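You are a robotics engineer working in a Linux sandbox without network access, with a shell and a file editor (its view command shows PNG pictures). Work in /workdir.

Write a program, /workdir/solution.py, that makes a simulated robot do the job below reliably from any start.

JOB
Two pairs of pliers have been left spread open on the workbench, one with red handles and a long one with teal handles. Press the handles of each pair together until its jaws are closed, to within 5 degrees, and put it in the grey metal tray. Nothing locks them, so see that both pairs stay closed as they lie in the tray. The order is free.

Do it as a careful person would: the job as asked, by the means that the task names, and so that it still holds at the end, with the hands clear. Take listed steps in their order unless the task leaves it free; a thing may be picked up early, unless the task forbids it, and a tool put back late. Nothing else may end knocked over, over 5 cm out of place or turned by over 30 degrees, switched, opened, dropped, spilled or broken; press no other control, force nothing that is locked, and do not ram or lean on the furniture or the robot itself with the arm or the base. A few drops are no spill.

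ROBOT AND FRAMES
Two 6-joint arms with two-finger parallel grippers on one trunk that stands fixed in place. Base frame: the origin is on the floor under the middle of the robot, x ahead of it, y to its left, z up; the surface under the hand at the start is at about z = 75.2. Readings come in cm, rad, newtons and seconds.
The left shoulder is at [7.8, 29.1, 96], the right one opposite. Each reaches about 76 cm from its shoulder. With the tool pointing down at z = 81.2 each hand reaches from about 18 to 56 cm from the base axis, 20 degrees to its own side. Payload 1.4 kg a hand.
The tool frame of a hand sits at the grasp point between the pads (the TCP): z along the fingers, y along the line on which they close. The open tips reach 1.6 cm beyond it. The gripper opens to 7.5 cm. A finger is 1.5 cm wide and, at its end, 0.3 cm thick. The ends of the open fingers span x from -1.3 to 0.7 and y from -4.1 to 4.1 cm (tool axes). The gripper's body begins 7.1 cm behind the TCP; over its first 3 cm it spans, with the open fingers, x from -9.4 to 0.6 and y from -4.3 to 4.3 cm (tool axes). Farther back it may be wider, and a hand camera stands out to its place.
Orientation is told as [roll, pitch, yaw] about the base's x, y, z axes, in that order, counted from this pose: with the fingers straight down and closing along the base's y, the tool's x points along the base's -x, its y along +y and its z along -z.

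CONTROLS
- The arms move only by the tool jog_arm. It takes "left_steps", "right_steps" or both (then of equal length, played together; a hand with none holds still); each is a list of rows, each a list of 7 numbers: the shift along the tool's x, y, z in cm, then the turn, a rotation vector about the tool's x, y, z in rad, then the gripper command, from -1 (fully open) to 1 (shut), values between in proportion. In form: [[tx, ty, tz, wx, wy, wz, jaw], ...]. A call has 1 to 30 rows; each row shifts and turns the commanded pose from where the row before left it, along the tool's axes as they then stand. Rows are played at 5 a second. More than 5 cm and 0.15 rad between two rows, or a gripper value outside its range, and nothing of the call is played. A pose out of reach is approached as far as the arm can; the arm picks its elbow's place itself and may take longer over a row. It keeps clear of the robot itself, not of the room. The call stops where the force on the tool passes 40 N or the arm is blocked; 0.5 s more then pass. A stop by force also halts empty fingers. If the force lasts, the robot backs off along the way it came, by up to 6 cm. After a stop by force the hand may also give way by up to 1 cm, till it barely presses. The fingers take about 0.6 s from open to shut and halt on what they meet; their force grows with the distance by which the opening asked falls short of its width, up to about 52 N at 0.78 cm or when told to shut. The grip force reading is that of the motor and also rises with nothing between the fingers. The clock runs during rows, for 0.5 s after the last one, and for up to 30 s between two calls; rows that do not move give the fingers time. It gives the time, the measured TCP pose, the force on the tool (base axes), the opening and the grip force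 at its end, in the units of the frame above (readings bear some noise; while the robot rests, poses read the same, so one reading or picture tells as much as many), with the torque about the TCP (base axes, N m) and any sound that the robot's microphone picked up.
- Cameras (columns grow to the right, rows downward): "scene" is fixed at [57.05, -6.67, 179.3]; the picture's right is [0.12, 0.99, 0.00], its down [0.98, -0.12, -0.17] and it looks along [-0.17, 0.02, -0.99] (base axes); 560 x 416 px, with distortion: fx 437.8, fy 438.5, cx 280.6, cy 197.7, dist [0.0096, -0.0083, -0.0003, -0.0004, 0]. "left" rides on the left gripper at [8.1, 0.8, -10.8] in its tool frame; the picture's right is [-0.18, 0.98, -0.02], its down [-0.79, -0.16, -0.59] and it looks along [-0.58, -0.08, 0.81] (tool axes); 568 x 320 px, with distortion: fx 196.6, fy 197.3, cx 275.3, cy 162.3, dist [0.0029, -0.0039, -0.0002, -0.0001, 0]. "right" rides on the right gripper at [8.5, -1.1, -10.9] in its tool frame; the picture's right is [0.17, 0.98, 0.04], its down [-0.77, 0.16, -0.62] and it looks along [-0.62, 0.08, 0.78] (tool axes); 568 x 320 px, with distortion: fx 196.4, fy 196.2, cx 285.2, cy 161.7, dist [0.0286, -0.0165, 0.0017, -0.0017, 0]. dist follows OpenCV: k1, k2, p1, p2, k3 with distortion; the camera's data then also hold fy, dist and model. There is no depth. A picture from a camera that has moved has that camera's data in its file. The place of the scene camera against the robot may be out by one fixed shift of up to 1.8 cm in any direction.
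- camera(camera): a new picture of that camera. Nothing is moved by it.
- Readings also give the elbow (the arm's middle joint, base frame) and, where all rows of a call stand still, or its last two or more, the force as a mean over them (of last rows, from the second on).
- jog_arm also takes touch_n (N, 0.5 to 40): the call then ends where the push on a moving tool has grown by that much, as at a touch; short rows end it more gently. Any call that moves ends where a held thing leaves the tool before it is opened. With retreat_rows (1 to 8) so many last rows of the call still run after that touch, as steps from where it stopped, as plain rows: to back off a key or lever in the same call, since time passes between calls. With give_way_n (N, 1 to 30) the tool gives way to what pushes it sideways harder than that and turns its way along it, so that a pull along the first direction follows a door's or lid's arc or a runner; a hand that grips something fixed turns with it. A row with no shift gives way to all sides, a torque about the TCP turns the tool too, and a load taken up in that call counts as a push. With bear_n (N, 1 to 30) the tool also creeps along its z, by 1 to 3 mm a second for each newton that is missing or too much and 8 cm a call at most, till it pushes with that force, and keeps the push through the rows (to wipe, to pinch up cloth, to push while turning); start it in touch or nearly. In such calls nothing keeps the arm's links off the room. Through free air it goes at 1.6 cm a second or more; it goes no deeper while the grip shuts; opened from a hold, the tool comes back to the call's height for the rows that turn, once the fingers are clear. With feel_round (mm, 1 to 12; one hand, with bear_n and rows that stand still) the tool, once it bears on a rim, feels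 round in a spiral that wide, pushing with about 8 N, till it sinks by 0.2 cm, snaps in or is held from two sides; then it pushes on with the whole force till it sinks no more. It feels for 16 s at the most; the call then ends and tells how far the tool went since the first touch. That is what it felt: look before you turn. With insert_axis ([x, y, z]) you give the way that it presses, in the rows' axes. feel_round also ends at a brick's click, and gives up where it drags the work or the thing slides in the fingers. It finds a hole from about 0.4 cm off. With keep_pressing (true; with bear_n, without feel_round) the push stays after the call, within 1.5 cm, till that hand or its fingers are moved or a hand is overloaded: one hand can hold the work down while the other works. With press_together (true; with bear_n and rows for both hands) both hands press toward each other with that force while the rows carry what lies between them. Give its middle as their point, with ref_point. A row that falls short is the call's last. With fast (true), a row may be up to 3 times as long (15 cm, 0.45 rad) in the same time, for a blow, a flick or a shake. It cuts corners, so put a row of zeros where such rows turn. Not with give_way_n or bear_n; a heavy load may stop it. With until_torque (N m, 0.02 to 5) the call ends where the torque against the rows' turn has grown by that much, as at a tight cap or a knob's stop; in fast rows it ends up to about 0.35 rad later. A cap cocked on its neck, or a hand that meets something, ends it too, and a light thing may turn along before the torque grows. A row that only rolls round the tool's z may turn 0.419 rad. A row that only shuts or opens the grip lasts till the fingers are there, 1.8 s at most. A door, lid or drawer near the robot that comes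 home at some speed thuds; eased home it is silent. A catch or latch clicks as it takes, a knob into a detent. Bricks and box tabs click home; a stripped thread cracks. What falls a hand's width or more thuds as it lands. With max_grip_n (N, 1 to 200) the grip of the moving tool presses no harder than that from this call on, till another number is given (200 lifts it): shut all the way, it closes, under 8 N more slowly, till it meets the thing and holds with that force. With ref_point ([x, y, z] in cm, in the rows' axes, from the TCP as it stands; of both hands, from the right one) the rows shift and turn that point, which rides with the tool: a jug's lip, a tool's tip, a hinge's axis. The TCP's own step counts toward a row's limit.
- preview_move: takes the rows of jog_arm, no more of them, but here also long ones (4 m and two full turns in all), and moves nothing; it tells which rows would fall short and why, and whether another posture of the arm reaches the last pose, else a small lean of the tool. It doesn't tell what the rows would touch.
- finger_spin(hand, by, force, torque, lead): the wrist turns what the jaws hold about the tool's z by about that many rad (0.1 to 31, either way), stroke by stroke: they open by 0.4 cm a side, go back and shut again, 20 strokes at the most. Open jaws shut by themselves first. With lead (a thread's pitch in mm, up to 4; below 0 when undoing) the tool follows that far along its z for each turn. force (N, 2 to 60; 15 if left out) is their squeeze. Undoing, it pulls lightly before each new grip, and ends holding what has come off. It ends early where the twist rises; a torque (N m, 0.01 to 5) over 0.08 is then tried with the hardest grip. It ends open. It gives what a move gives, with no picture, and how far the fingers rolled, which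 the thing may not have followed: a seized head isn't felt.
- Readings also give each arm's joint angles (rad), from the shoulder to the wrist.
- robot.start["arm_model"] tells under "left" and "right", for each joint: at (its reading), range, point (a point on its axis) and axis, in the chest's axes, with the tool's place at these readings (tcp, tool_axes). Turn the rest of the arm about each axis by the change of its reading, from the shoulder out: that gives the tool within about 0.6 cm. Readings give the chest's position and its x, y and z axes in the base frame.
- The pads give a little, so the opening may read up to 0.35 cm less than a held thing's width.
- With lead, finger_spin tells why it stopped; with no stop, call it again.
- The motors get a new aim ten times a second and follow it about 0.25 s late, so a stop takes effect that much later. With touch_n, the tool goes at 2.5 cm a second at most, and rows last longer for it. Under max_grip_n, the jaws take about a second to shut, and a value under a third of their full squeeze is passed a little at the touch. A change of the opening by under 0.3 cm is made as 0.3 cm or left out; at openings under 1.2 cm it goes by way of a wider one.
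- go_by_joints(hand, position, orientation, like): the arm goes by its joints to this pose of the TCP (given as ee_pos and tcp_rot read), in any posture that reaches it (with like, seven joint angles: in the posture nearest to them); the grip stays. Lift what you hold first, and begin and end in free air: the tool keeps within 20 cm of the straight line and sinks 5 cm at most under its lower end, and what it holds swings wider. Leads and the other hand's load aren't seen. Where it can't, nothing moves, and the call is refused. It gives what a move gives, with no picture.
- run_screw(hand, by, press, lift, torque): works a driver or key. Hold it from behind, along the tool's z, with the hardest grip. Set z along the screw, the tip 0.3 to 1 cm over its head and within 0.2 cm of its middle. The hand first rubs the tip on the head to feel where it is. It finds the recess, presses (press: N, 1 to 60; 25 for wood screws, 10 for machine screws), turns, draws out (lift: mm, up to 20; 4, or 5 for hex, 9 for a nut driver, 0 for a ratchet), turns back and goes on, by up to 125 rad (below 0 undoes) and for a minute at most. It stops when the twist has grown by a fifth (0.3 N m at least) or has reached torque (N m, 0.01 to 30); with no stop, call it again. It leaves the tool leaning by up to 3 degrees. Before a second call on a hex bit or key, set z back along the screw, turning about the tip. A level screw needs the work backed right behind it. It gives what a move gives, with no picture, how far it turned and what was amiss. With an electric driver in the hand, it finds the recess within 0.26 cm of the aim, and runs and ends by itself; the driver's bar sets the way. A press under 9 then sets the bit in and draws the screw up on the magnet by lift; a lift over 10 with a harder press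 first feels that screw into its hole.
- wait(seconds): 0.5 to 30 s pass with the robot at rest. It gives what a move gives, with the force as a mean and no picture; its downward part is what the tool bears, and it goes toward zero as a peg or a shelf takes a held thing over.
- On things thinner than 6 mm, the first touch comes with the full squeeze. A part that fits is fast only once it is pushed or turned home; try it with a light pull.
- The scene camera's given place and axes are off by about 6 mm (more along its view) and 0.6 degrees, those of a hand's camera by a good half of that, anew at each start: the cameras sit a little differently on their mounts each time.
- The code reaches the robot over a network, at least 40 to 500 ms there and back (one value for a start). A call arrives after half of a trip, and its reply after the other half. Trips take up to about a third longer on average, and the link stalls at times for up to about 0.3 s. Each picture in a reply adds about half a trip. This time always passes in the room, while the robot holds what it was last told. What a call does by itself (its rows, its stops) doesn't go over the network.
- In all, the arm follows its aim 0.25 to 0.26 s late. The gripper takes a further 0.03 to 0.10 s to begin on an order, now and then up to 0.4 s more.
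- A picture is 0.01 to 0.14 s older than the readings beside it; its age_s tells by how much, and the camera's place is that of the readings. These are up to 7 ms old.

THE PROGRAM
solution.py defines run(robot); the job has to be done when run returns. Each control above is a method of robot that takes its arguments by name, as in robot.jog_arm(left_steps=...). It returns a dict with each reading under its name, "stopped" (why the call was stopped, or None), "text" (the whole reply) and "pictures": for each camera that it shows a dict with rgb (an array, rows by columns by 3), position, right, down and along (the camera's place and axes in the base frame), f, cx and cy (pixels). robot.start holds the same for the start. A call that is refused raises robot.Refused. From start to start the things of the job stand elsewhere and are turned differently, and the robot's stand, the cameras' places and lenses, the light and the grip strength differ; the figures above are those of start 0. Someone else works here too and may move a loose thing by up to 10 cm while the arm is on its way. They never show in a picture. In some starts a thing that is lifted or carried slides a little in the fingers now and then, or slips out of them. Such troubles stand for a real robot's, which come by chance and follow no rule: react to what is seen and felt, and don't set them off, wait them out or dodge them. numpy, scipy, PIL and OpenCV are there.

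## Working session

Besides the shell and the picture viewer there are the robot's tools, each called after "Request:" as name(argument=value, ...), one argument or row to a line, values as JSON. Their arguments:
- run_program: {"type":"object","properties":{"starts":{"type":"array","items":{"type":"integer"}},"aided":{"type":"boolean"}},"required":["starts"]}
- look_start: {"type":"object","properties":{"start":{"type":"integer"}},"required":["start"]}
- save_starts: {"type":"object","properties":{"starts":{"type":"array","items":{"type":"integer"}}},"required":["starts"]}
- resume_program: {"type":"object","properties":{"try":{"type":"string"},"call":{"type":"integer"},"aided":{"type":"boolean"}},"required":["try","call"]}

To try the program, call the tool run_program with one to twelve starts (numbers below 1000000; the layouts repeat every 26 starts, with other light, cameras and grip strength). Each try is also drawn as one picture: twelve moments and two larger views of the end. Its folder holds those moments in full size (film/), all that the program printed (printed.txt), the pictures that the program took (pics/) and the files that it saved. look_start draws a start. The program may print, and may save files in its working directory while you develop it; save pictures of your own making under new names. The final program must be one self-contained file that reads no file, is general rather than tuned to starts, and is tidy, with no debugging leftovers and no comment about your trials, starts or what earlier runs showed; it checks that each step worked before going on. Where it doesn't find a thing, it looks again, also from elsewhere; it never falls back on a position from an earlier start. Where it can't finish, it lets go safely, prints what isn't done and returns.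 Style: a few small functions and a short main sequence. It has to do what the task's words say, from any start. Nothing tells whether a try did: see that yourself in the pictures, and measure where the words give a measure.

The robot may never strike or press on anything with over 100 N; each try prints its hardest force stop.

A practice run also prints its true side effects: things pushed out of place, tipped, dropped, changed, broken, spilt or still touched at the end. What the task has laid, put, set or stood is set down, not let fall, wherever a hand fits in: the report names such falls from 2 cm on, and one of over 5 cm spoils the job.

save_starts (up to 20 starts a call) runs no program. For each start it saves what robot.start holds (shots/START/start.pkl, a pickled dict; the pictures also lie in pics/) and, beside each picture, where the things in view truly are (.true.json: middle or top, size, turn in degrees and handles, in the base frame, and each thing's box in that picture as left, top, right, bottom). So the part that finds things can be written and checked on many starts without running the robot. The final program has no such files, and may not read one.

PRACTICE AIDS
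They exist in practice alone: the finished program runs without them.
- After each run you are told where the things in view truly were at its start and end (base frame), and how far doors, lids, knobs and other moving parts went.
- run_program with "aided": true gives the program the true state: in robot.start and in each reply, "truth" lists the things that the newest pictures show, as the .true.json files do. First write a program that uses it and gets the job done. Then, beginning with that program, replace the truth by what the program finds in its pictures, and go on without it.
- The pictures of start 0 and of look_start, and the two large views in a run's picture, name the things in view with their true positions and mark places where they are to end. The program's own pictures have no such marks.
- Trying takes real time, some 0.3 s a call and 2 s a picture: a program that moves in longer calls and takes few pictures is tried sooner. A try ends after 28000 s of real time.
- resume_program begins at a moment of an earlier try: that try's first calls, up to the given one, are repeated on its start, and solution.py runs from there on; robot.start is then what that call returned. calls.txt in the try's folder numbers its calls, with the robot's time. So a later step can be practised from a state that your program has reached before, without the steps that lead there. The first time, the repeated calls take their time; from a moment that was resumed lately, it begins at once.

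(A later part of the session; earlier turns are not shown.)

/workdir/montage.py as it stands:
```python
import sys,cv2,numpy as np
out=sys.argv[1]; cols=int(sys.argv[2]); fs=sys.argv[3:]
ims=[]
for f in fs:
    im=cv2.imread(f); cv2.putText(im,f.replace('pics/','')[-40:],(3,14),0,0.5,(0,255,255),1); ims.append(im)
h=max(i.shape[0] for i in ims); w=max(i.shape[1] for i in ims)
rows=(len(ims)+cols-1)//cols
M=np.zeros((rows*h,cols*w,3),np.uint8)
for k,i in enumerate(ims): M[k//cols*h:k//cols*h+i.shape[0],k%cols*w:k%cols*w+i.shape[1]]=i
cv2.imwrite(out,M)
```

View /workdir/m1.png

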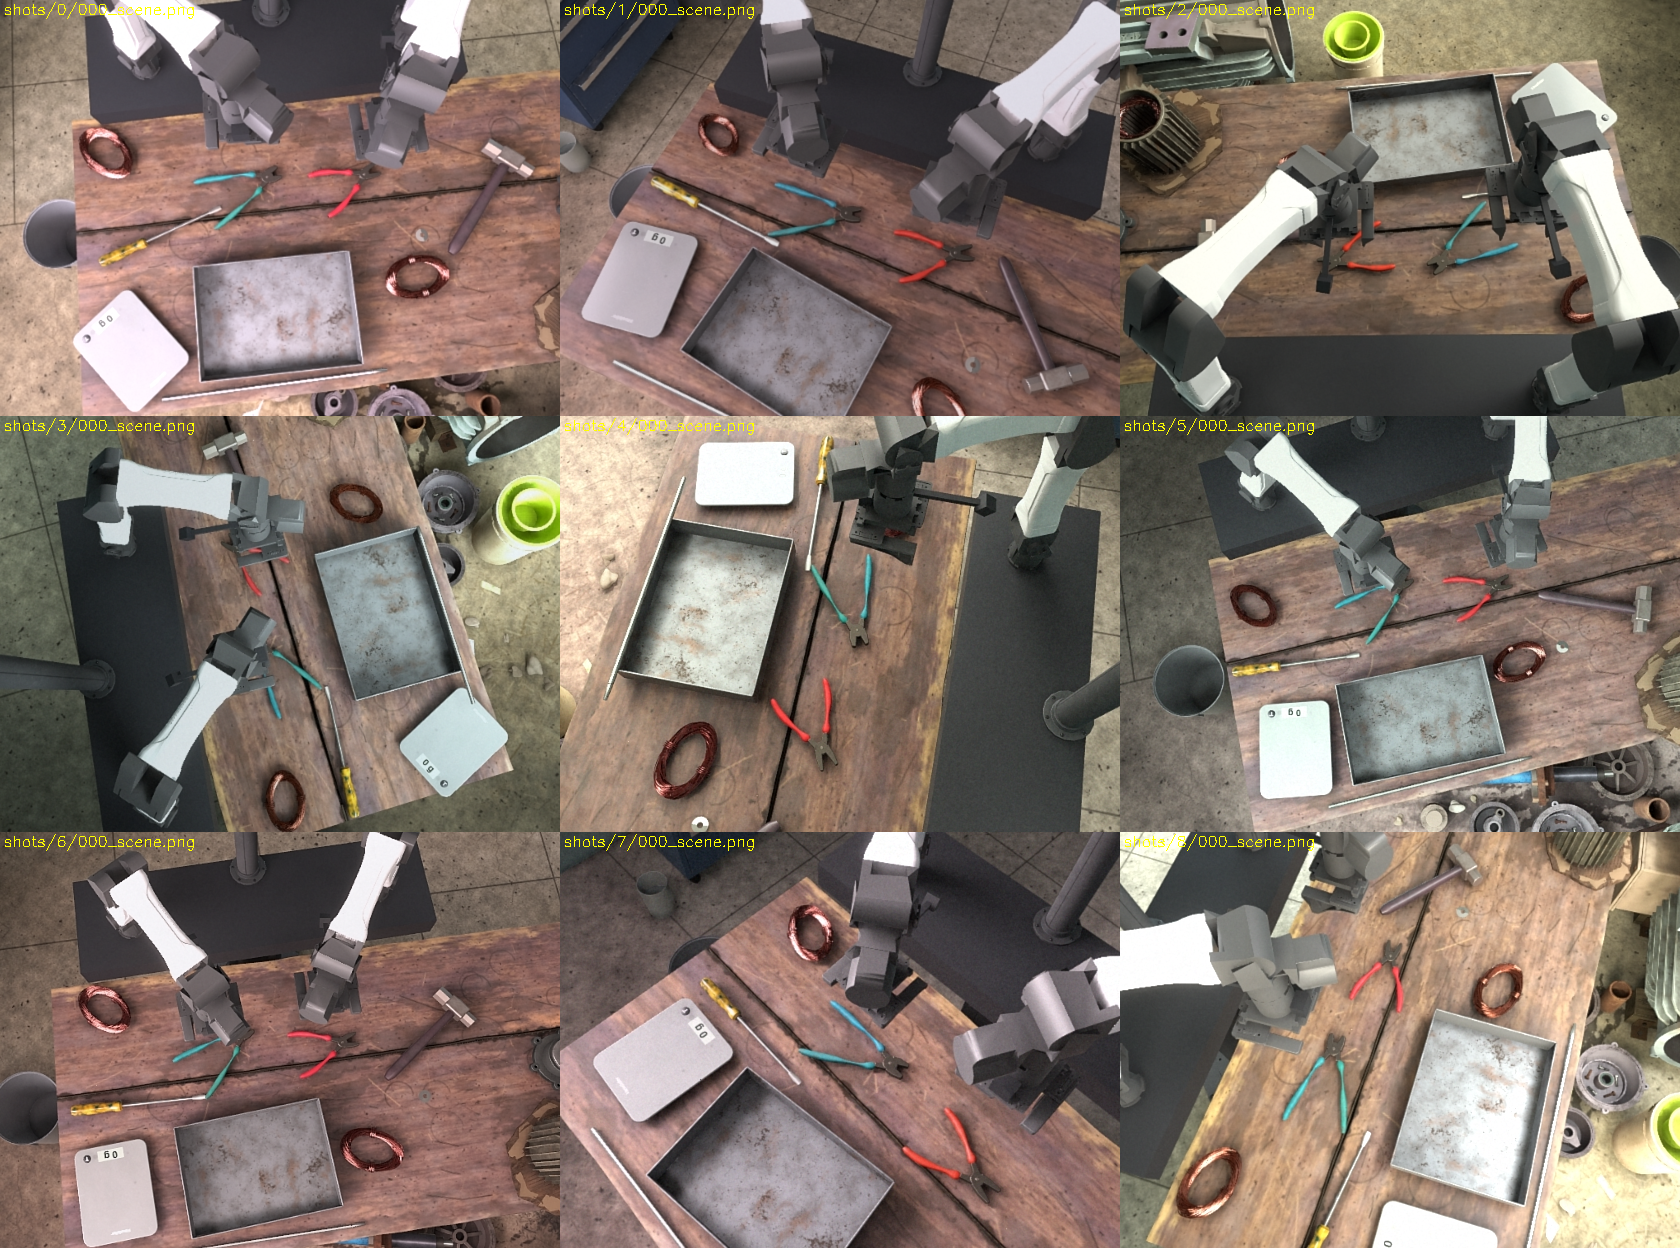

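View /workdir/m2.png

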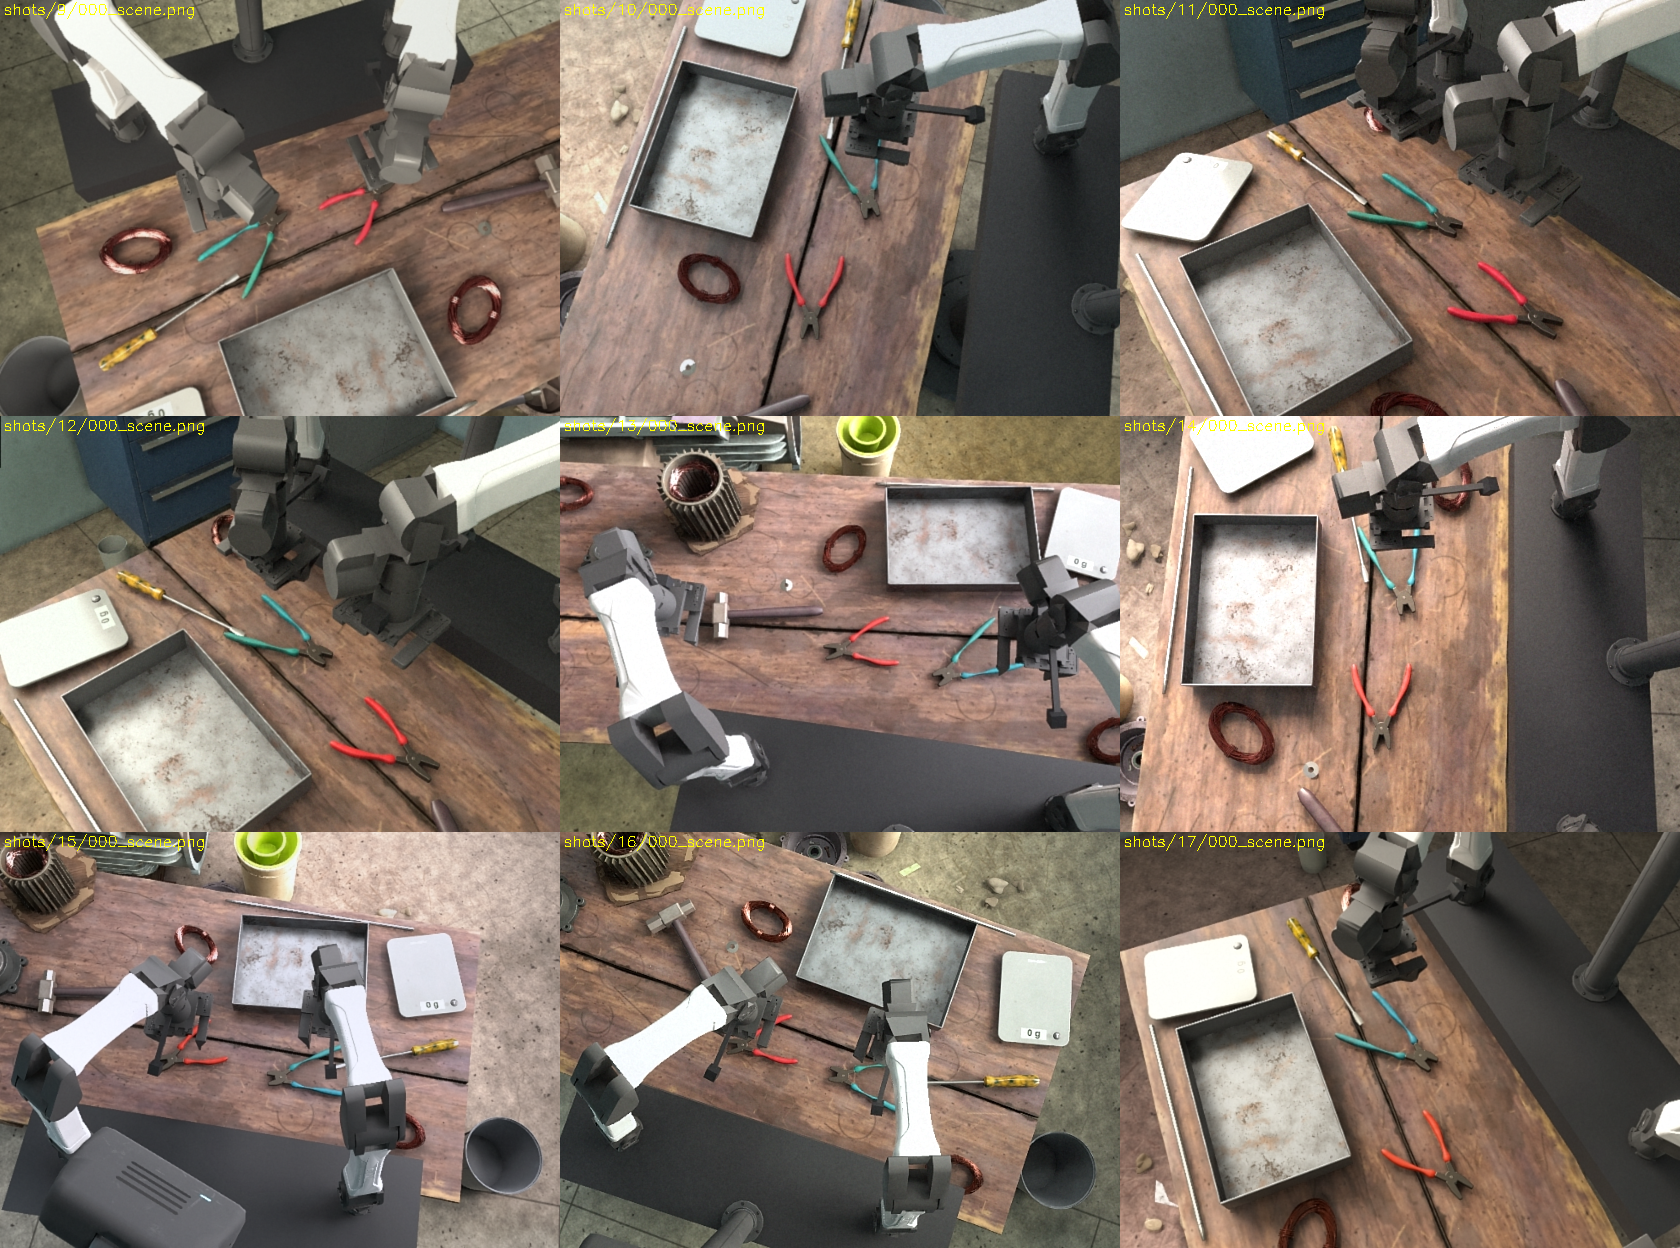

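View /workdir/m3.png

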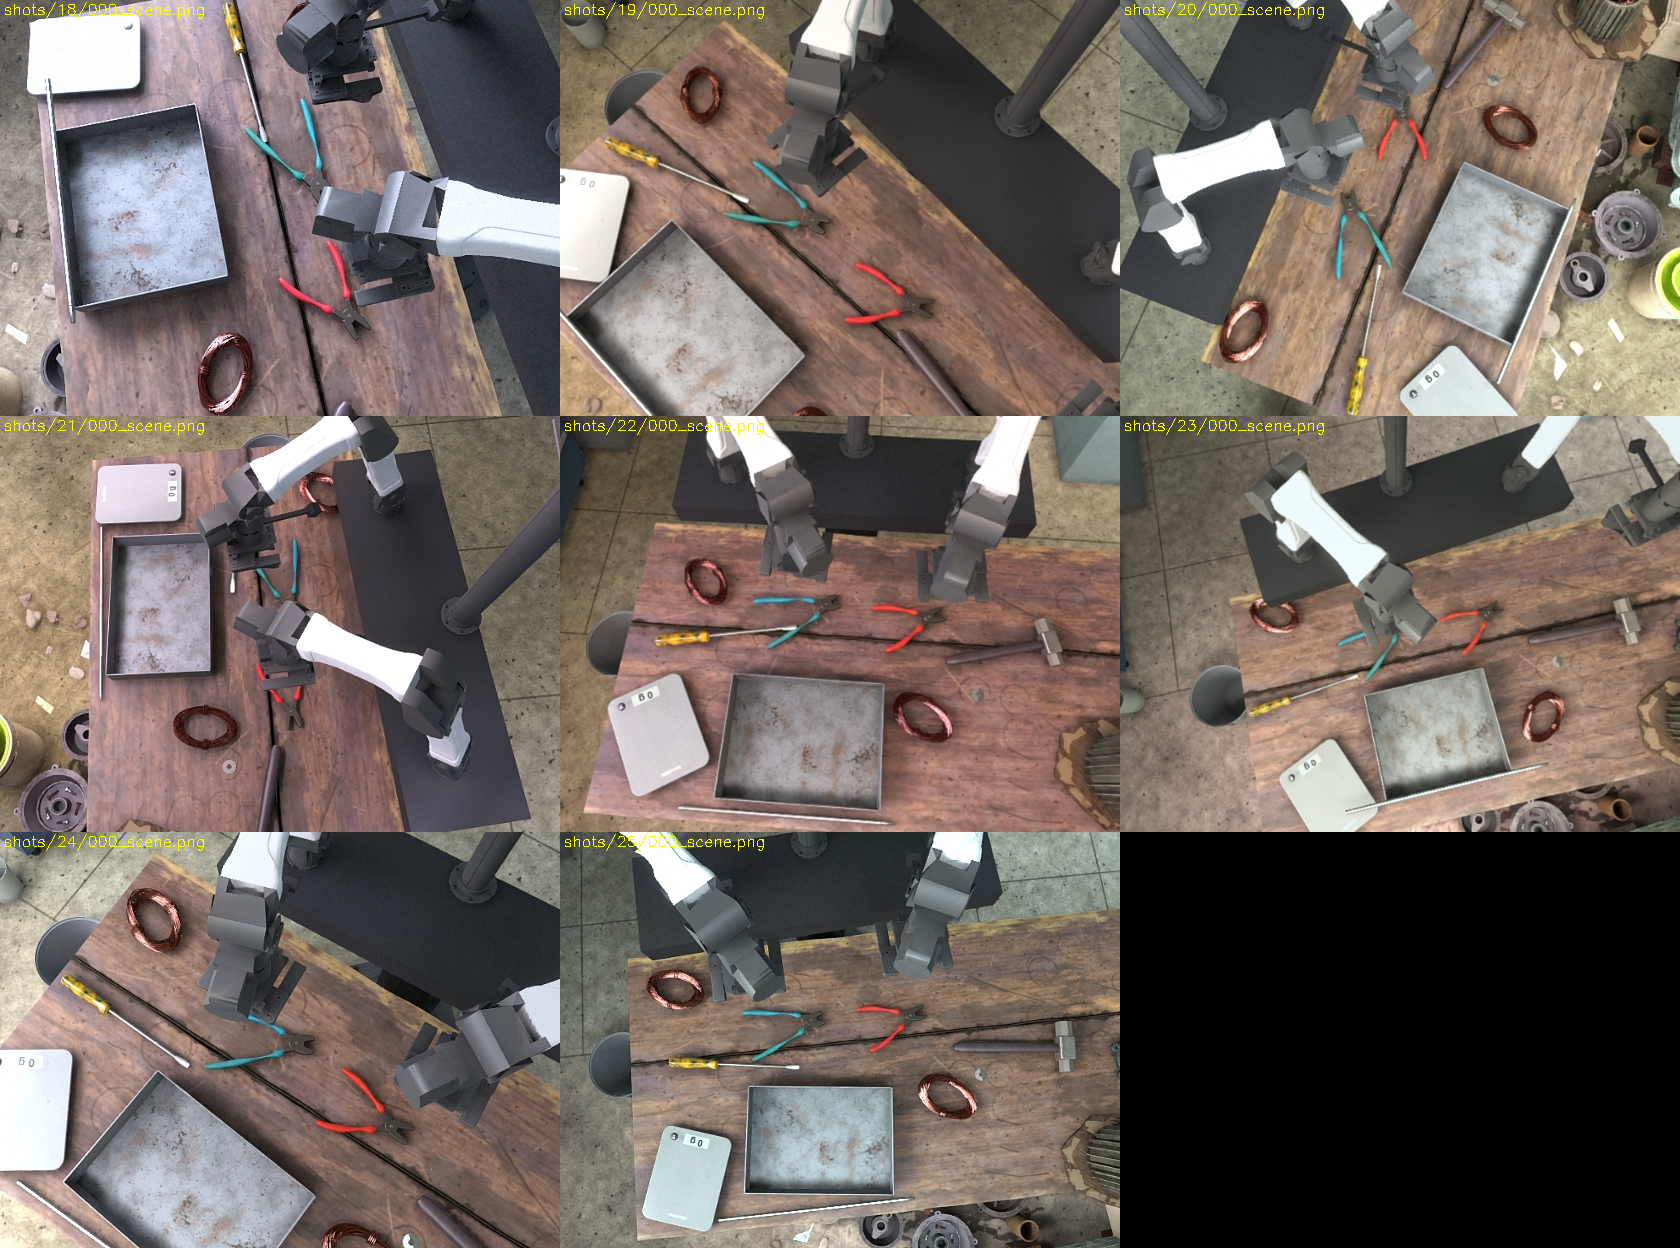

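```bash
cd /workdir; cat > util.py <<'E'
import pickle,json,os,cv2,numpy as np
def load(s): return pickle.load(open(f'shots/{s}/start.pkl','rb'))
def truth(s):
    out={}
    for c in ('scene','left','right'):
        f=f'shots/{s}/pics/000_{c}.true.json'
        if not os.path.exists(f): return None
        for t in json.load(open(f))['things']:
            n=t['name']+('_top' if 'top' in t else '')
            out.setdefault(n,t)
    return out
def project(p,P):
    d=np.asarray(P,float)-p['position']
    z=d@np.asarray(p['along']); x=d@np.asarray(p['right'])/z; y=d@np.asarray(p['down'])/z
    k1,k2,p1,p2,k3=p['dist']; r=x*x+y*y; g=1+k1*r+k2*r*r+k3*r**3
    return np.stack([p['f']*(x*g+2*p1*x*y+p2*(r+2*x*x))+p['cx'],p['fy']*(y*g+p1*(r+2*y*y)+2*p2*x*y)+p['cy']],-1)
def rect(p,o,yaw,xr,yr,res):
    a=np.arange(xr[0],xr[1],res); b=np.arange(yr[1],yr[0],-res)
    A,B=np.meshgrid(a,b); c,s=np.cos(yaw),np.sin(yaw)
    P=np.stack([o[0]+c*A-s*B,o[1]+s*A+c*B,o[2]+0*A],-1)
    uv=project(p,P).astype(np.float32)
    return cv2.remap(p['rgb'],uv[...,0],uv[...,1],cv2.INTER_CUBIC)
def loadpic(f):
    p=json.load(open(f.replace('.png','.json')))
    for k in('position','right','down','along','dist'): p[k]=np.array(p[k],float)
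    p['rgb']=cv2.imread(f)[...,::-1].copy(); return p
E
python3 - <<'E'
from util import *
rows=[]
for s in (4,17,24,11):
    d=load(s);t=truth(s); r=[]
    for n in('combination pliers','long pliers'):
        o=np.array(t[n+' handle']['pivot']); yaw=np.radians(t[n]['yaw']+16)
        im=rect(d['pictures']['scene'],o,yaw,(-20,7),(-8,8),0.04).copy()
        for x in range(-20,7):
            for y in range(-8,8): cv2.circle(im,(int((x+20)/.04),int((8-y)/.04)),2 if x%5==0 or y%5==0 else 1,(255,255,255),-1)
        r.append(im)
    rows.append(np.hstack(r))
cv2.imwrite('a.png',np.vstack(rows)[...,::-1])
E
```

```text
(no output)
```

View /workdir/a.png

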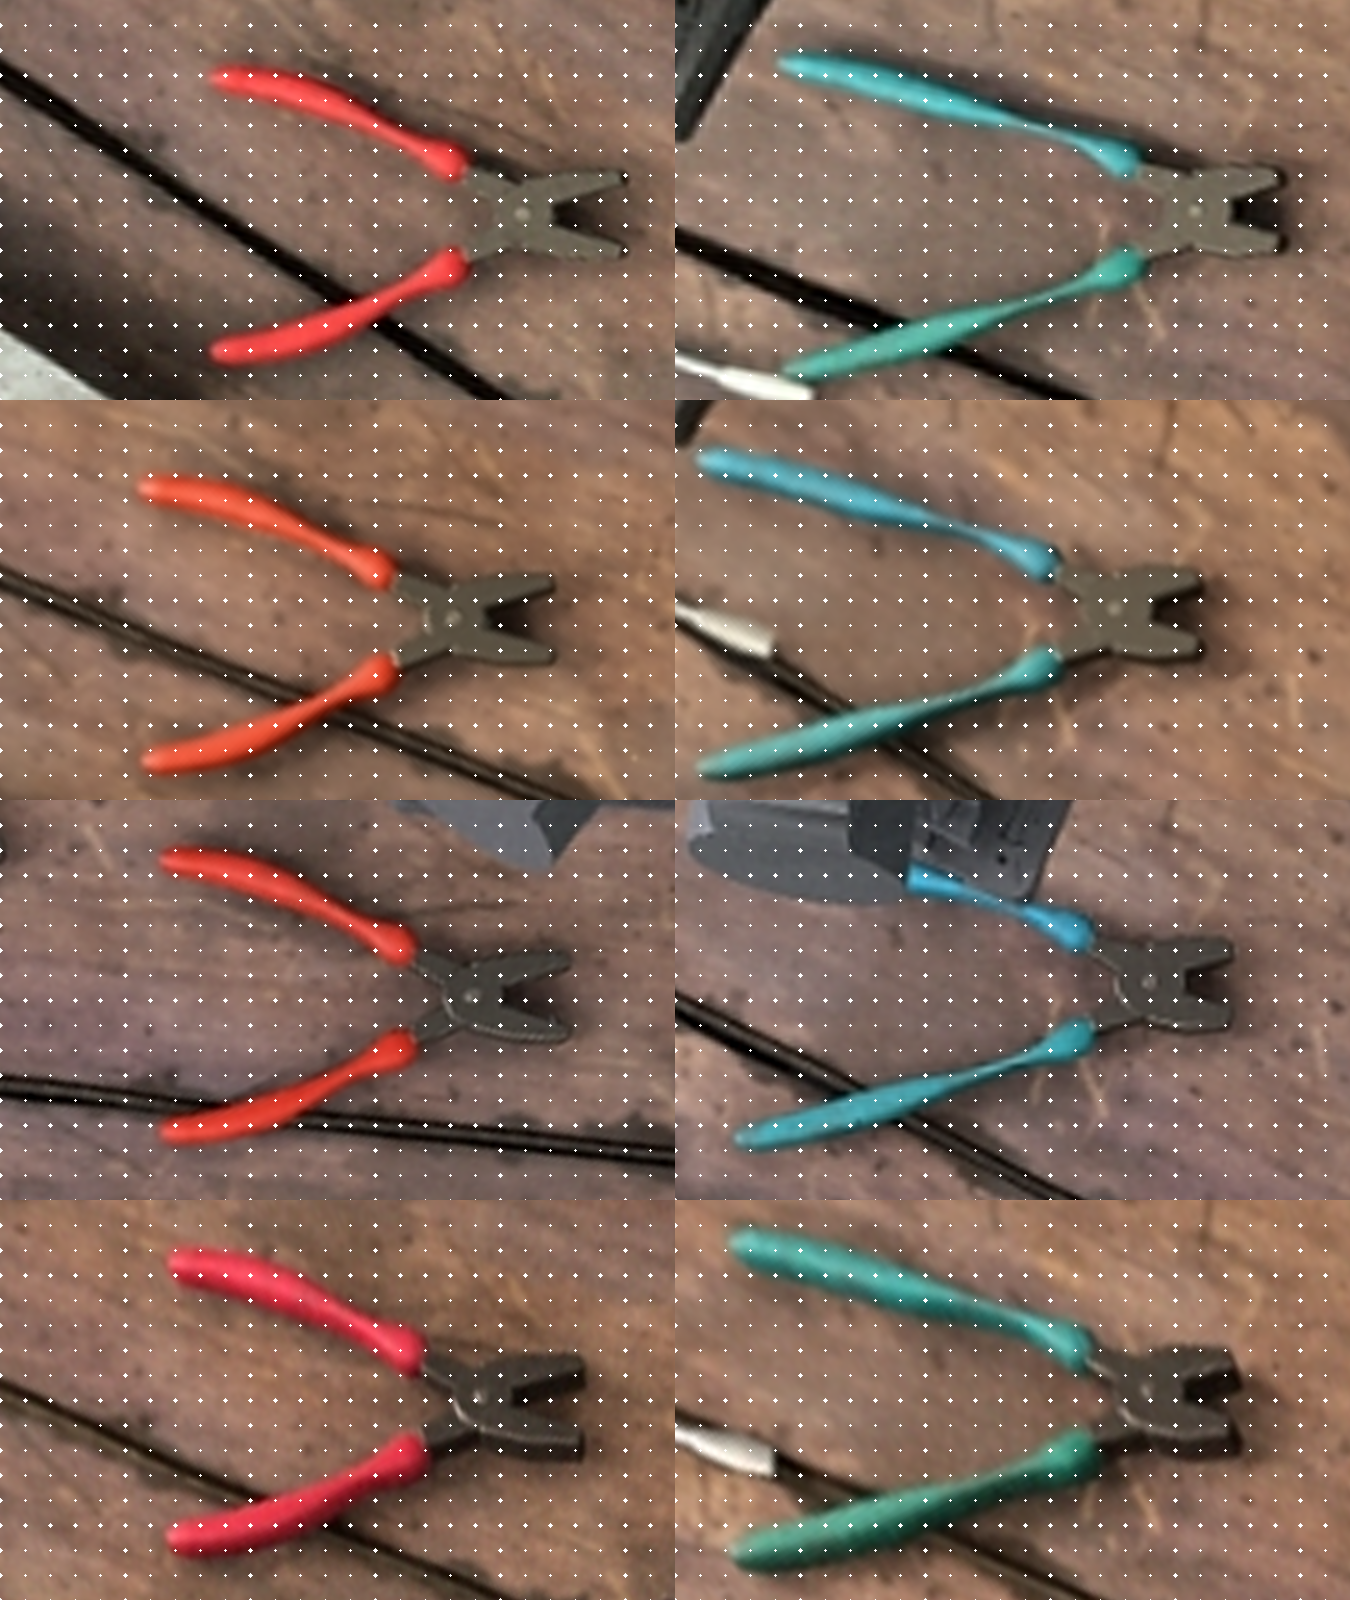

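```bash
cd /workdir; python3 - <<'E'
from util import *
np.set_printoptions(precision=1,suppress=True,linewidth=200)
for s in range(26):
    d=load(s);p=d['pictures']['scene']
    print(s,p['position'],int(p['f']),round(np.degrees(np.arccos(-p['along'][2]))),'L',np.array(d['left_ee_pos']),d['left_tcp_rot'][2],'R',np.array(d['right_ee_pos']),d['right_tcp_rot'][2], d['pictures']['right']['position']-d['right_ee_pos'],d['pictures']['right']['f'])
E
python3 montage.py m1.png 3 $(for i in 1 2 3 4 7 8 ; do echo shots/$i/pics/000_right.png; done)
```

```text
0 [ 57.   -6.7 179.3] 437 10 L [ 29.5  15.6 101.6] 0.0 R [ 25.6  -9.6 101.8] 0.002 [-8.5 -1.2 10.8] 196.4
1 [ 73.8   8.1 172.8] 475 26 L [30.2 14.  99. ] -0.002 R [ 30.9 -12.7 100.8] 0.002 [-8.5 -1.  10.7] 179.4
2 [ 13.5  -5.2 174.2] 442 17 L [32.5  8.1 95.2] 0.002 R [ 31.9 -23.3 102.5] -0.002 [-8.4 -0.9 10.7] 160.6
3 [ 38.7 -12.2 215.1] 563 7 L [33.3 20.9 99.1] 0.0 R [26.9 -4.1 96.7] 0.003 [-8.4 -1.3 10.8] 154.7
4 [ 28.1  30.2 183.5] 563 21 L [27.9 44.  97.5] 0.003 R [ 27.6 -18.7 103.2] 0.0 [-7.7 -0.5 10.5] 187.1
5 [ 73.4 -15.1 212.1] 558 13 L [34.7 18.7 95.8] -0.002 R [ 31.4 -11.   95.8] 0.004 [-8.2 -0.6 10.8] 171.2
6 [ 70.   -7.8 213.1] 569 14 L [31.4 11.  96.7] -0.006 R [ 31.  -12.5  96.8] -0.002 [-8.3 -1.4 10.9] 168.3
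7 [ 69.8  15.5 174.2] 558 25 L [30.6 13.2 99.9] -0.004 R [ 31.6 -11.1  95.3] 0.005 [-8.6 -1.  10.8] 187.6
8 [ 57.7 -36.3 174.5] 486 20 L [30.6 13.2 99.1] 0.0 R [ 30.3 -13.8 101.7] 0.002 [-8.2 -1.5 10.9] 184.8
9 [ 63.  -17.1 176.5] 490 20 L [31.2 12.4 95.5] 0.002 R [ 29.3 -15.8  99.3] 0.002 [-8.1 -0.4 10.9] 194.3
10 [ 36.   14.3 187.3] 558 14 L [28.9 42.4 98.8] 0.005 R [ 33.6 -20.6  98. ] 0.002 [-7.8 -1.2 10.6] 192.7
11 [ 83.2  47.1 151.3] 575 46 L [30.9 12.5 96.2] -0.003 R [32.2 -9.1 96.1] 0.003 [-7.8 -0.9 10.4] 168.2
12 [ 82.1  37.1 159.5] 563 41 L [31.  11.9 96.1] -0.004 R [32.  -9.2 96.1] 0.002 [-8.8 -1.4 10.9] 163.0
13 [  8.5  11.  184.3] 477 17 L [26.8 45.5 99.6] 0.005 R [ 28.6 -17.  101.6] -0.002 [-7.9 -1.4 10.8] 166.8
14 [ 36.7  11.5 186.4] 558 10 L [ 28.1  43.5 101. ] 0.005 R [ 33.3 -21.1  97. ] -0.002 [-8.6 -1.2 10.7] 161.1
15 [  0.5 -13.8 209.1] 558 17 L [31.  11.8 96.8] -0.005 R [ 35.  -18.7  96.7] 0.0 [-8.2 -0.8 10.5] 156.7
16 [ 21.6 -10.4 213.6] 580 6 L [31.5 10.5 95.5] -0.003 R [ 35.1 -17.8  95.4] 0.002 [-8.6 -0.6 10.9] 177.7
17 [ 57.8  33.4 183.3] 586 24 L [ 26.1  46.2 101. ] 0.005 R [ 29.3 -15.8  97.2] -0.002 [-8.9 -0.9 10.9] 201.3
18 [ 53.7  24.1 176.1] 580 18 L [30.9 12.5 95.6] -0.003 R [ 29.4 -15.6  97.5] 0.0 [-8.  -0.9 11. ] 185.4
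19 [ 54.4  11.7 190.3] 580 16 L [28.4 43.2 96. ] 0.007 R [ 29.6 -15.3 100.5] -0.002 [-8.2 -0.4 11. ] 179.1
20 [ 55.9 -33.1 212.7] 586 14 L [29.9 14.9 96.9] 0.0 R [ 25.6  -8.9 101.2] 0.004 [-8.2 -1.6 10.8] 183.7
21 [ 41.4  34.8 208.3] 575 18 L [32.4  7.4 95.5] -0.005 R [ 35.1 -18.   95.4] 0.0 [-9.  -0.7 10.9] 184.4
22 [ 76.1  -0.3 175. ] 440 20 L [34.9 18.5 96.2] -0.001 R [ 31.9 -10.   96.2] 0.005 [-8.  -0.6 10.1] 197.2
23 [ 53.1 -19.7 181.6] 385 12 L [28.2 43.3 98.2] 0.004 R [ 29.8 -14.9  98.2] 0.002 [-8.  -0.6 10.7] 206.0
24 [ 60.9  -2.7 180.3] 569 16 L [31.9  9.4 97.5] -0.003 R [ 33.  -21.6  97.4] 0.0 [-7.9 -1.2 10.6] 194.6
25 [ 59.2  -4.9 178.8] 420 9 L [ 29.9  14.7 102.1] -0.005 R [ 29.2 -15.9 102.4] 0.003 [-8.9 -0.7 10.8] 210.7
```

View /workdir/m1.png

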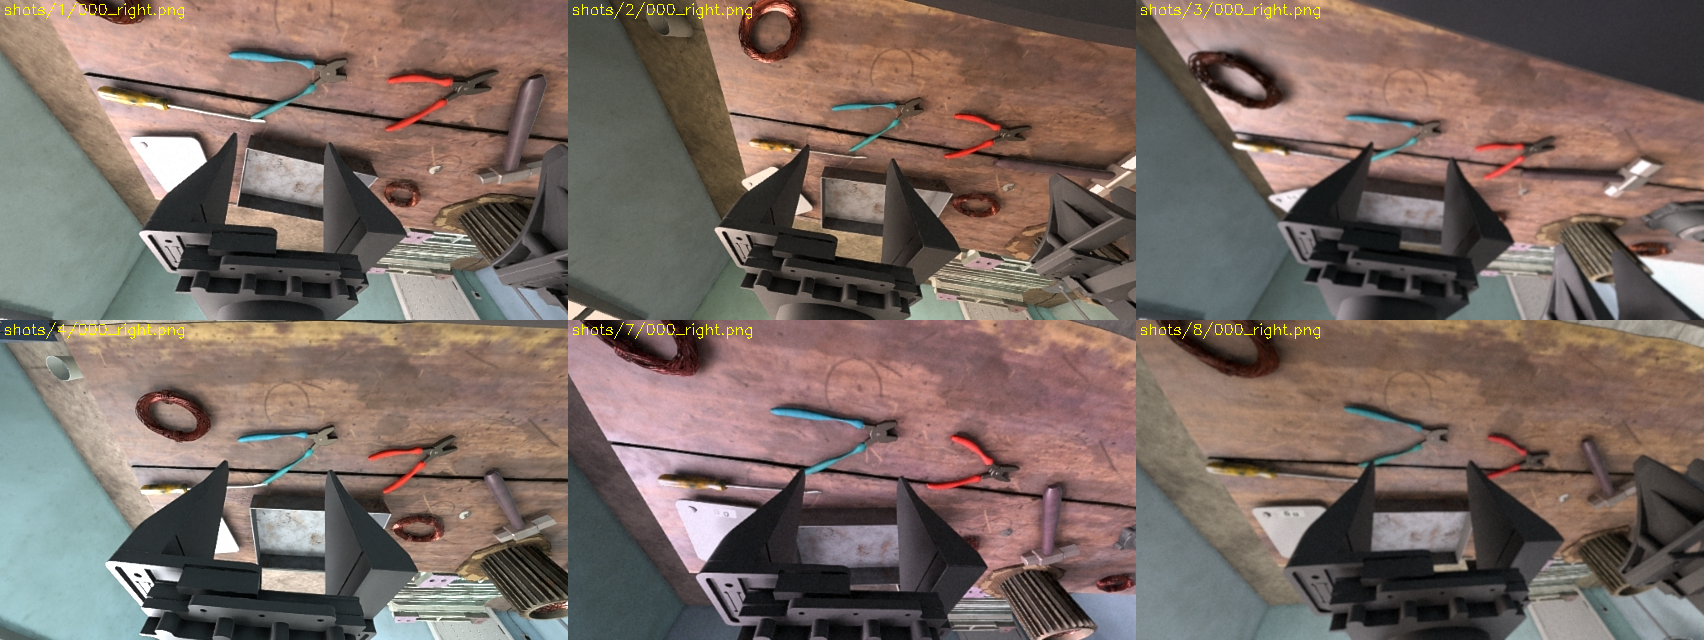

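```bash
cd /workdir; cat > kin.py <<'E'
import numpy as np
from scipy.spatial.transform import Rotation as Rot
DOWN=np.diag([-1.,1,-1])
def fk(model,q):
    R=np.eye(3);t=np.zeros(3)
    for i in range(7):
        a=np.array(model['axis'][i]);p=np.array(model['point'][i])
        r=Rot.from_rotvec(a*(q[i]-model['at'][i])).as_matrix()
        t=t+R@(p-r@p);R=R@r
    return R@np.array(model['tcp'])+t+[0,0,96],R@np.array(model['tool_axes']).T
def orient(head,pitch=0,roll=0):
    "head: direction of tool x (camera side). pitch>0: fingers point toward camera side. roll: about pliers axis"
    return Rot.from_euler('ZXY',np.stack(np.broadcast_arrays(head,roll,-np.asarray(pitch)),-1)).as_matrix()@np.diag([1.,-1,-1])
def ik(side,P,R):
    x,z=R[...,0],R[...,2]
    W=P-16.65*z-4.39*x-np.array([6,30*side,96])
    az=np.arctan2(W[...,1],W[...,0]); r=np.hypot(W[...,0],W[...,1])
    e=np.stack([np.cos(az),np.sin(az),0*az],-1); n=np.stack([-np.sin(az),np.cos(az),0*az],-1)
    lean=np.arctan2((z*e).sum(-1),-z[...,2])
    q5=np.arcsin((z*n).sum(-1))
    u=r-7.39*np.sin(lean)-2; v=W[...,2]+7.39*np.cos(lean)
    D=np.hypot(u,v)
    a5=e*np.cos(lean)[...,None]+np.array([0,0,1])*np.sin(lean)[...,None]
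    q6=np.arctan2((np.cross(-a5,x)*z).sum(-1),(-a5*x).sum(-1))
    fore=np.arctan2(v,u)-np.arccos(np.clip((D*D+25.22**2-26.4**2)/(2*D*25.22),-1,1))
    q4=fore-lean+1.327
    return az,D,q4,q5,q6
E
python3 - <<'E'
from kin import *; from util import *
np.set_printoptions(precision=3,suppress=True,linewidth=200)
d=load(0)
for h,s in(('left',1),('right',-1)):
    m=d['arm_model'][h]
    for k in range(3):
        q=np.array(m['at'])+np.random.uniform(-.5,.5,7)
        print(q,np.array(ik(s,*fk(m,q))))
for pitch in(-30,-20,0,10,20,30):
  for roll in (0,10,20,30):
    out=[]
    for head in (60,70,80,90,100,120,150,180,210,240,270,290,310):
        best=0
        for sg in(1,-1):
            R=orient(np.radians(head),np.radians(pitch),np.radians(roll*sg))
            xs=np.arange(40,80,.1);P=np.stack([xs,0*xs-15,0*xs+77.5],-1)
            az,D,q4,q5,q6=ik(-1,P,R)
            ok=(D<50.8)&(abs(q6)<2.0)&(abs(q4)<1.5)
            if ok.any():best=max(best,xs[ok].max())
        out.append(best)
    print(pitch,roll,np.array(out))
E
```

```text
[ 0.005  0.543 -0.413  1.864  1.759  1.579  0.423] [-0.005 35.549  1.756  0.008 -0.424]
[0.299 0.282 0.047 1.082 1.934 1.569 0.826] [-0.299 47.127  1.931 -0.001 -0.827]
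[0.883 0.058 0.141 1.426 1.074 1.338 0.444] [-0.883 42.81   1.07  -0.233 -0.444]
[0.324 0.614 0.114 1.093 1.037 1.76  0.985] [ 0.325 47.002  1.034 -0.189  0.985]
[ 0.431 -0.203  0.079  1.344  1.018  1.313  0.605] [ 0.431 43.964  1.015  0.258  0.605]
[ 1.141 -0.17  -0.141  1.256  1.366  1.526  0.461] [ 1.142 45.107  1.362  0.045  0.462]
-30 0 [ 0.   0.   0.   0.  54.5 57.9 62.3 64.6 64.6 62.3 58.2 55.2  0. ]
-30 10 [ 0.   0.   0.   0.  59.1 62.4 65.4 65.6 65.7 65.4 62.4 59.3 44. ]
-30 20 [ 0.   0.   0.   0.  63.5 66.7 68.3 66.5 66.7 68.3 66.5 63.4 41.9]
-30 30 [ 0.   0.   0.  65.5 67.8 70.6 70.8 67.2 67.7 71.  70.2 67.3  0. ]
-20 0 [ 0.   0.   0.  54.8 55.6 57.1 59.2 60.4 60.4 59.3 57.3 55.8 50.8]
-20 10 [ 0.   0.   0.  59.1 60.1 61.6 62.4 61.5 61.4 62.4 61.6 60.2 50.1]
-20 20 [ 0.   0.   0.  63.4 64.6 65.9 65.3 62.4 62.4 65.4 65.8 64.5 44.3]
-20 30 [ 0.   0.   0.  67.6 68.8 69.8 67.9 63.1 63.2 68.2 69.7 68.5 41.4]
0 0 [ 0.   0.  58.1 57.4 56.6 55.  53.1 51.9 51.7 52.8 54.7 56.3 58. ]
0 10 [ 0.   0.  62.1 61.6 60.9 59.1 56.  53.  52.5 55.6 59.  60.8 62.1]
0 20 [ 0.   0.  66.1 65.7 65.1 63.1 58.7 53.8 53.  58.3 63.1 65.2 66.1]
0 30 [ 0.   0.  69.8 69.7 69.1 66.7 61.1 54.4 53.2 61.  67.1 69.3 69.7]
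10 0 [ 0.   0.  59.6 58.2 56.7 53.8 50.1 47.9 47.6 49.3 53.  56.2 59.4]
10 10 [ 0.   0.  63.5 62.2 60.7 57.5 52.7 48.9 48.1 51.8 57.1 60.6 63.6]
10 20 [ 0.   0.  67.2 66.1 64.7 61.2 55.1 49.6 48.3 54.3 61.1 64.9 67.5]
10 30 [ 0.   0.  70.8 69.8 68.4 64.6 57.4 50.1 48.2 56.6 64.9 68.9 71. ]
20 0 [ 0.   0.  60.8 58.7 56.5 52.3 47.2 43.8 43.1 45.8 51.  55.7 60.7]
20 10 [ 0.   0.  64.4 62.4 60.2 55.7 49.5 45.1 43.5 47.9 54.8 60.  64.7]
20 20 [ 0.   0.  67.9 66.1 63.9 59.  51.6 45.7 43.4 49.9 58.5 64.1 68.4]
20 30 [ 0.  72.4 71.2 69.4 67.3 62.2 53.5 46.  42.6 51.7 62.2 68.  71.8]
30 0 [ 0.   0.  61.7 58.9 56.1 50.7 43.7  0.   0.  40.5 48.7 54.9 61.7]
30 10 [ 0.   0.  65.  62.3 59.4 53.7 46.3 40.   0.  43.1 52.  58.9 65.5]
30 20 [ 0.   0.  68.2 65.6 62.7 56.5 48.  40.7  0.  45.2 55.4 62.8 68.9]
30 30 [ 0.  73.  71.  68.6 65.8 59.3 49.5 40.9  0.  46.6 58.7 66.4 71.9]
```

```bash
cd /workdir; cat > explib.py <<'E'
import numpy as np, pickle
from scipy.spatial.transform import Rotation as Rot
np.set_printoptions(precision=2,suppress=True,linewidth=200)
DOWN=np.diag([-1.,1,-1])
LOG=[]
def orient(head,pitch=0,roll=0):
    return Rot.from_euler('ZXY',[head,roll,-pitch]).as_matrix()@np.diag([1.,-1,-1])
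def log(tag,r):
    LOG.append((tag,r)); return r
def save(): pickle.dump(LOG,open('log.pkl','wb'))
class Arm:
    def __init__(s,robot,name):
        s.robot=robot;s.name=name;s.read(robot.start);s.cP,s.cR=s.P.copy(),s.R.copy();s.jaw=-1
    def read(s,r):
        s.r=r;s.P=np.array(r[s.name+'_ee_pos']);s.R=Rot.from_euler('xyz',r[s.name+'_tcp_rot']).as_matrix()@DOWN
    def move(s,P=None,R=None,gap=None,step=4,tag='',hold=0,**kw):
        P=s.cP if P is None else np.array(P,float); R=s.cR if R is None else R
        if gap is not None: s.jaw=1-2*gap/7.5
        w=Rot.from_matrix(s.cR.T@R).as_rotvec();d=P-s.cP
        n=int(max(np.linalg.norm(d)/step,np.linalg.norm(w)/.14))+1
        rows=[[*map(float,(s.cR@Rot.from_rotvec(w*i/n).as_matrix()).T@d/n),*map(float,w/n),s.jaw] for i in range(n)]+[[0]*6+[s.jaw]]*hold
        r=log(tag,s.robot.jog_arm(**{s.name+'_steps':rows},**kw)); s.read(r); s.cP,s.cR=P,R
        print(tag,r['t'],'cmd',P,'err',s.P-P,np.degrees(Rot.from_matrix(s.R@R.T).as_rotvec()),'F',r[s.name+'_contact_force'],'gap',r[s.name+'_finger_gap'],r[s.name+'_gripper_force'],r['stopped'],list(r.get('pictures',{})))
        if r['stopped']: s.cP=s.P.copy()
        return r
def thing(r,n):
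    for t in r.get('truth',[]):
        if t['name']==n: return t
def snap(robot,cam,tag,n='long pliers'):
    r=log(tag,robot.camera(camera=cam))
    a,b=thing(r,n),thing(r,n+' handle')
    print('   ',tag,cam,a and (a['centre'],a['yaw'],a['tilt']),b and (b['pivot'],b['now']))
    return r
E
cat explib.py > solution.py; cat >> solution.py <<'E'
def run(robot):
  try:
    log('start',robot.start)
    L,A=Arm(robot,'left'),Arm(robot,'right')
    print(type(robot.start['truth']))
    L.move([24,44,98],tag='parkL');A.move([24,-44,98],tag='parkR')
    print(A.r['text']); print(A.r.keys())
    r=snap(robot,'scene','map'); print(r.keys())
    pv=np.array(thing(r,'long pliers handle')['pivot']);yaw=np.radians(thing(r,'long pliers')['yaw']+16)
    z0=thing(r,'long pliers')['foot_top_z'][0]
    u=np.array([np.cos(yaw),np.sin(yaw),0]);pv[2]=z0;Z=np.array([0,0,1.])
    R=orient(yaw)
    for h in (14,9,6):
        A.move(pv+h*Z-2*u,R,tag=f'h{h}');snap(robot,'right',f'h{h}')
    A.move(tag='zero');A.move(tag='zero',hold=3)
    for k in range(4):
        A.move(A.cP+[.2,0,0],tag='dx')
    for k in range(4):
        A.move(A.cP+[-.2,0,0],tag='-dx')
    A.move(pv+4*Z-0*u,tag='h4');snap(robot,'right','h4');snap(robot,'scene','h4')
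    r=A.move(pv+0.5*Z,step=.25,touch_n=3,tag='touch');print(r['text']);snap(robot,'right','touch')
    A.move(tag='zero')
    A.move(A.cP+.3*Z,tag='up');snap(robot,'right','up')
    A.move(A.cP+.3*Z,tag='up');snap(robot,'right','up')
    A.move(A.cP-3.5*u-.3*Z,step=.7,tag='slide');snap(robot,'right','slide')
    A.move(gap=0,hold=5,max_grip_n=15,tag='squeeze');snap(robot,'right','squeeze')
    A.move(gap=0,hold=3,max_grip_n=200,tag='squeeze');snap(robot,'right','squeeze');snap(robot,'scene','squeeze')
    A.move(A.cP+10*Z,step=2,tag='lift');snap(robot,'right','lift')
    R=orient(np.radians(90),0,np.radians(-30)); print(R[:,2])
    A.move([67,-10,A.cP[2]],R,step=3,tag='carry');snap(robot,'right','carry');snap(robot,'scene','carry')
    A.move([67,-10,z0+6],R,step=2,tag='lower');snap(robot,'right','lower')
    A.move([67,-10,z0+1],R,step=.25,touch_n=3,tag='set');snap(robot,'right','set')
    g=A.r['right_finger_gap']
    A.move(gap=g+.6,hold=3,tag='open');snap(robot,'right','open')
    A.move(gap=g+1.6,hold=3,tag='open');snap(robot,'right','open');snap(robot,'scene','open')
    A.move(A.cP-R[:,2]*12,step=2,tag='away');snap(robot,'right','away')
    A.move([24,-44,98],DOWN,tag='parkR');snap(robot,'scene','end')
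  finally: save()
E
```

```text
(no output)
```

Request:
run_program(
  starts=[0],
  aided=true,
)

```text
start 0: the program ran to its end; ended at 57 s after 54 calls; force stops 0; side effects: none; picture: runs/003_start0/film.png
truly, at the start (base frame, cm): combination pliers handle middle [38.8, 14.6, 75.9], turned to 32.0 degrees (shut 0.0, open 32.0); combination pliers middle [34.8, 13.1, 75.9], turned 92.0 degrees; copper scrap tray top [65.0, -7.4, 75.4], turned 88.0 degrees; long pliers handle middle [37.3, -10.5, 75.9], turned to 32.0 degrees (shut 0.0, open 32.0); long pliers middle [32.9, -12.7, 75.9], turned 92.0 degrees; bent washer's raised half middle [51.7, 28.8, 75.4], turned to 0.0 degrees (shut 0.0, open 30.0); bent washer middle [51.5, 30.1, 75.4], turned 98.0 degrees; tied copper hank middle [61.0, 26.2, 76.3], turned 95.0 degrees; tied copper hank middle [22.3, -43.7, 76.3], turned 43.0 degrees; steel hammer middle [45.4, 44.7, 76.6], turned 139.0 degrees; long screwdriver middle [43.7, -31.9, 76.1], turned 108.0 degrees
truly, at the end (base frame, cm): combination pliers handle middle [38.8, 14.6, 75.9], turned to 32.0 degrees (shut 0.0, open 32.0); combination pliers middle [34.8, 13.1, 75.9], turned 92.0 degrees; copper scrap tray top [65.0, -7.4, 75.4], turned 88.0 degrees; long pliers handle middle [34.9, -11.6, 75.9], turned to 0.0 degrees (shut 0.0, open 32.0); long pliers middle [33.9, -12.5, 75.9], turned 107.0 degrees; tied copper hank middle [22.3, -43.7, 76.3], turned 43.0 degrees; steel hammer middle [45.4, 44.7, 76.6], turned 139.0 degrees; long screwdriver middle [42.6, -32.2, 76.1], turned 116.0 degrees; bent washer middle [51.5, 30.1, 75.4], turned 98.0 degrees; bent washer's raised half middle [51.7, 28.8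, 75.4], turned to 0.0 degrees (shut 0.0, open 30.0); bearing housing middle [47.8, 71.6, 79.0], turned 77.0 degrees
truly, parts that move: combination pliers handle turns from 0 (shut) to 32 (open) degrees: 32 at the start, 32 to 32 on the way, 32 at the end; long pliers handle turns from 0 (shut) to 32 (open) degrees: 32 at the start, -0 to 32 on the way, 0 at the end; bent washer's raised half turns from 0 (shut) to 30 (open) degrees: 0 at the start, 0 to 0 on the way, 0 at the end; scrap scale tare button slides from 0 (shut) to 2 (open) mm: -0 at the start, -0 to -0 on the way, -0 at the end
7.51 0.0 None []
    slide right ([32.9, -12.7, 75.9], 92.0, 0) ([33.0, -5.6, 75.8], 32.0)
squeeze 35.6 cmd [34.41 -8.77 77.04] err [-0.53 -0.   -0.38] [0.31 0.7  0.21] F [-0.4, 1.2, 0.3] gap 3.86 10.0 None []
    squeeze right ([34.6, -12.0, 75.9], 106.0, 0) ([33.0, -5.1, 75.8], -0.0)
squeeze 37.4 cmd [34.41 -8.77 77.04] err [-0.53 -0.   -0.38] [0.31 0.7  0.21] F [0.4, 0.3, 0.4] gap 3.81 49.9 None []
    squeeze right ([34.6, -12.0, 75.9], 106.0, 0) ([33.0, -5.1, 75.8], -0.0)
    squeeze scene ([34.6, -12.0, 75.9], 106.0, 0) ([33.0, -5.1, 75.8], -0.0)
lift 39.6 cmd [34.41 -8.77 87.04] err [-0.61 -0.31 -3.92] [-0.29  0.87  0.32] F [-0.3, 1.0, -3.5] gap 0.0 40.0 stopped in row 5 (right hand): the held thing left the tool; the commanded pose is now the measured one []
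    lift right ([33.9, -12.5, 75.9], 107.0, 0) ([32.2, -5.6, 75.8], 0.0)
[ 0.5  -0.   -0.87]
carry 43.3 cmd [ 67.   -10.    83.12] err [-0.11  0.41  0.32] [0.11 0.09 0.68] F [6.8, 2.1, 0.4] gap 0.0 40.2 None []
    carry right ([33.9, -12.5, 75.9], 107.0, 0) ([32.2, -5.6, 75.8], 0.0)
    carry scene ([33.9, -12.5, 75.9], 107.0, 0) ([32.2, -5.6, 75.8], 0.0)
lower 44.8 cmd [ 67.  -10.   81.2] err [-0.05  0.39  0.79] [ 0.17 -0.19  0.68] F [0.7, -0.6, 1.6] gap 0.0 40.4 None []
    lower right ([33.9, -12.5, 75.9], 107.0, 0) ([32.2, -5.6, 75.8], 0.0)
set 46.4 cmd [ 67.  -10.   76.2] err [-0.22  0.42  5.43] [0.11 0.32 0.73] F [0.3, 0.1, -0.2] gap 0.0 39.7 stopped in row 2 (right hand): the force on the tool changed by as much as was asked; the commanded pose now lies on the row's line, as far along as the tool got []
    set right ([33.9, -12.5, 75.9], 107.0, 0) ([32.2, -5.6, 75.8], 0.0)
open 48.1 cmd [66.78 -9.58 81.63] err [-0.01  0.03  0.  ] [0.11 0.32 0.79] F [1.3, 0.7, -0.3] gap 0.59 0.1 None []
    open right ([33.9, -12.5, 75.9], 107.0, 0) ([32.2, -5.6, 75.8], 0.0)
open 50.0 cmd [66.78 -9.58 81.63] err [-0.01  0.01  0.  ] [0.11 0.32 0.79] F [0.8, 0.7, -0.7] gap 1.59 0.1 None []
    open right ([33.9, -12.5, 75.9], 107.0, 0) ([32.2, -5.6, 75.8], 0.0)
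    open scene ([33.9, -12.5, 75.9], 107.0, 0) ([32.2, -5.6, 75.8], 0.0)
away 52.7 cmd [60.78 -9.58 92.02] err [ 0.61 -0.27 -0.26] [ 0.12 -0.14  1.02] F [12.1, 3.8, 1.8] gap 1.59 0.0 None []
    away right ([33.9, -12.5, 75.9], 107.0, 0) ([32.2, -5.6, 75.8], 0.0)
parkR 56.3 cmd [ 24. -44.  98.] err [ 1.11 -0.59  0.16] [ 0.29 -0.29  0.57] F [4.5, -2.4, 2.4] gap 1.59 0.0 None []
    end scene ([33.9, -12.5, 75.9], 107.0, 0) ([32.2, -5.6, 75.8], 0.0)
```

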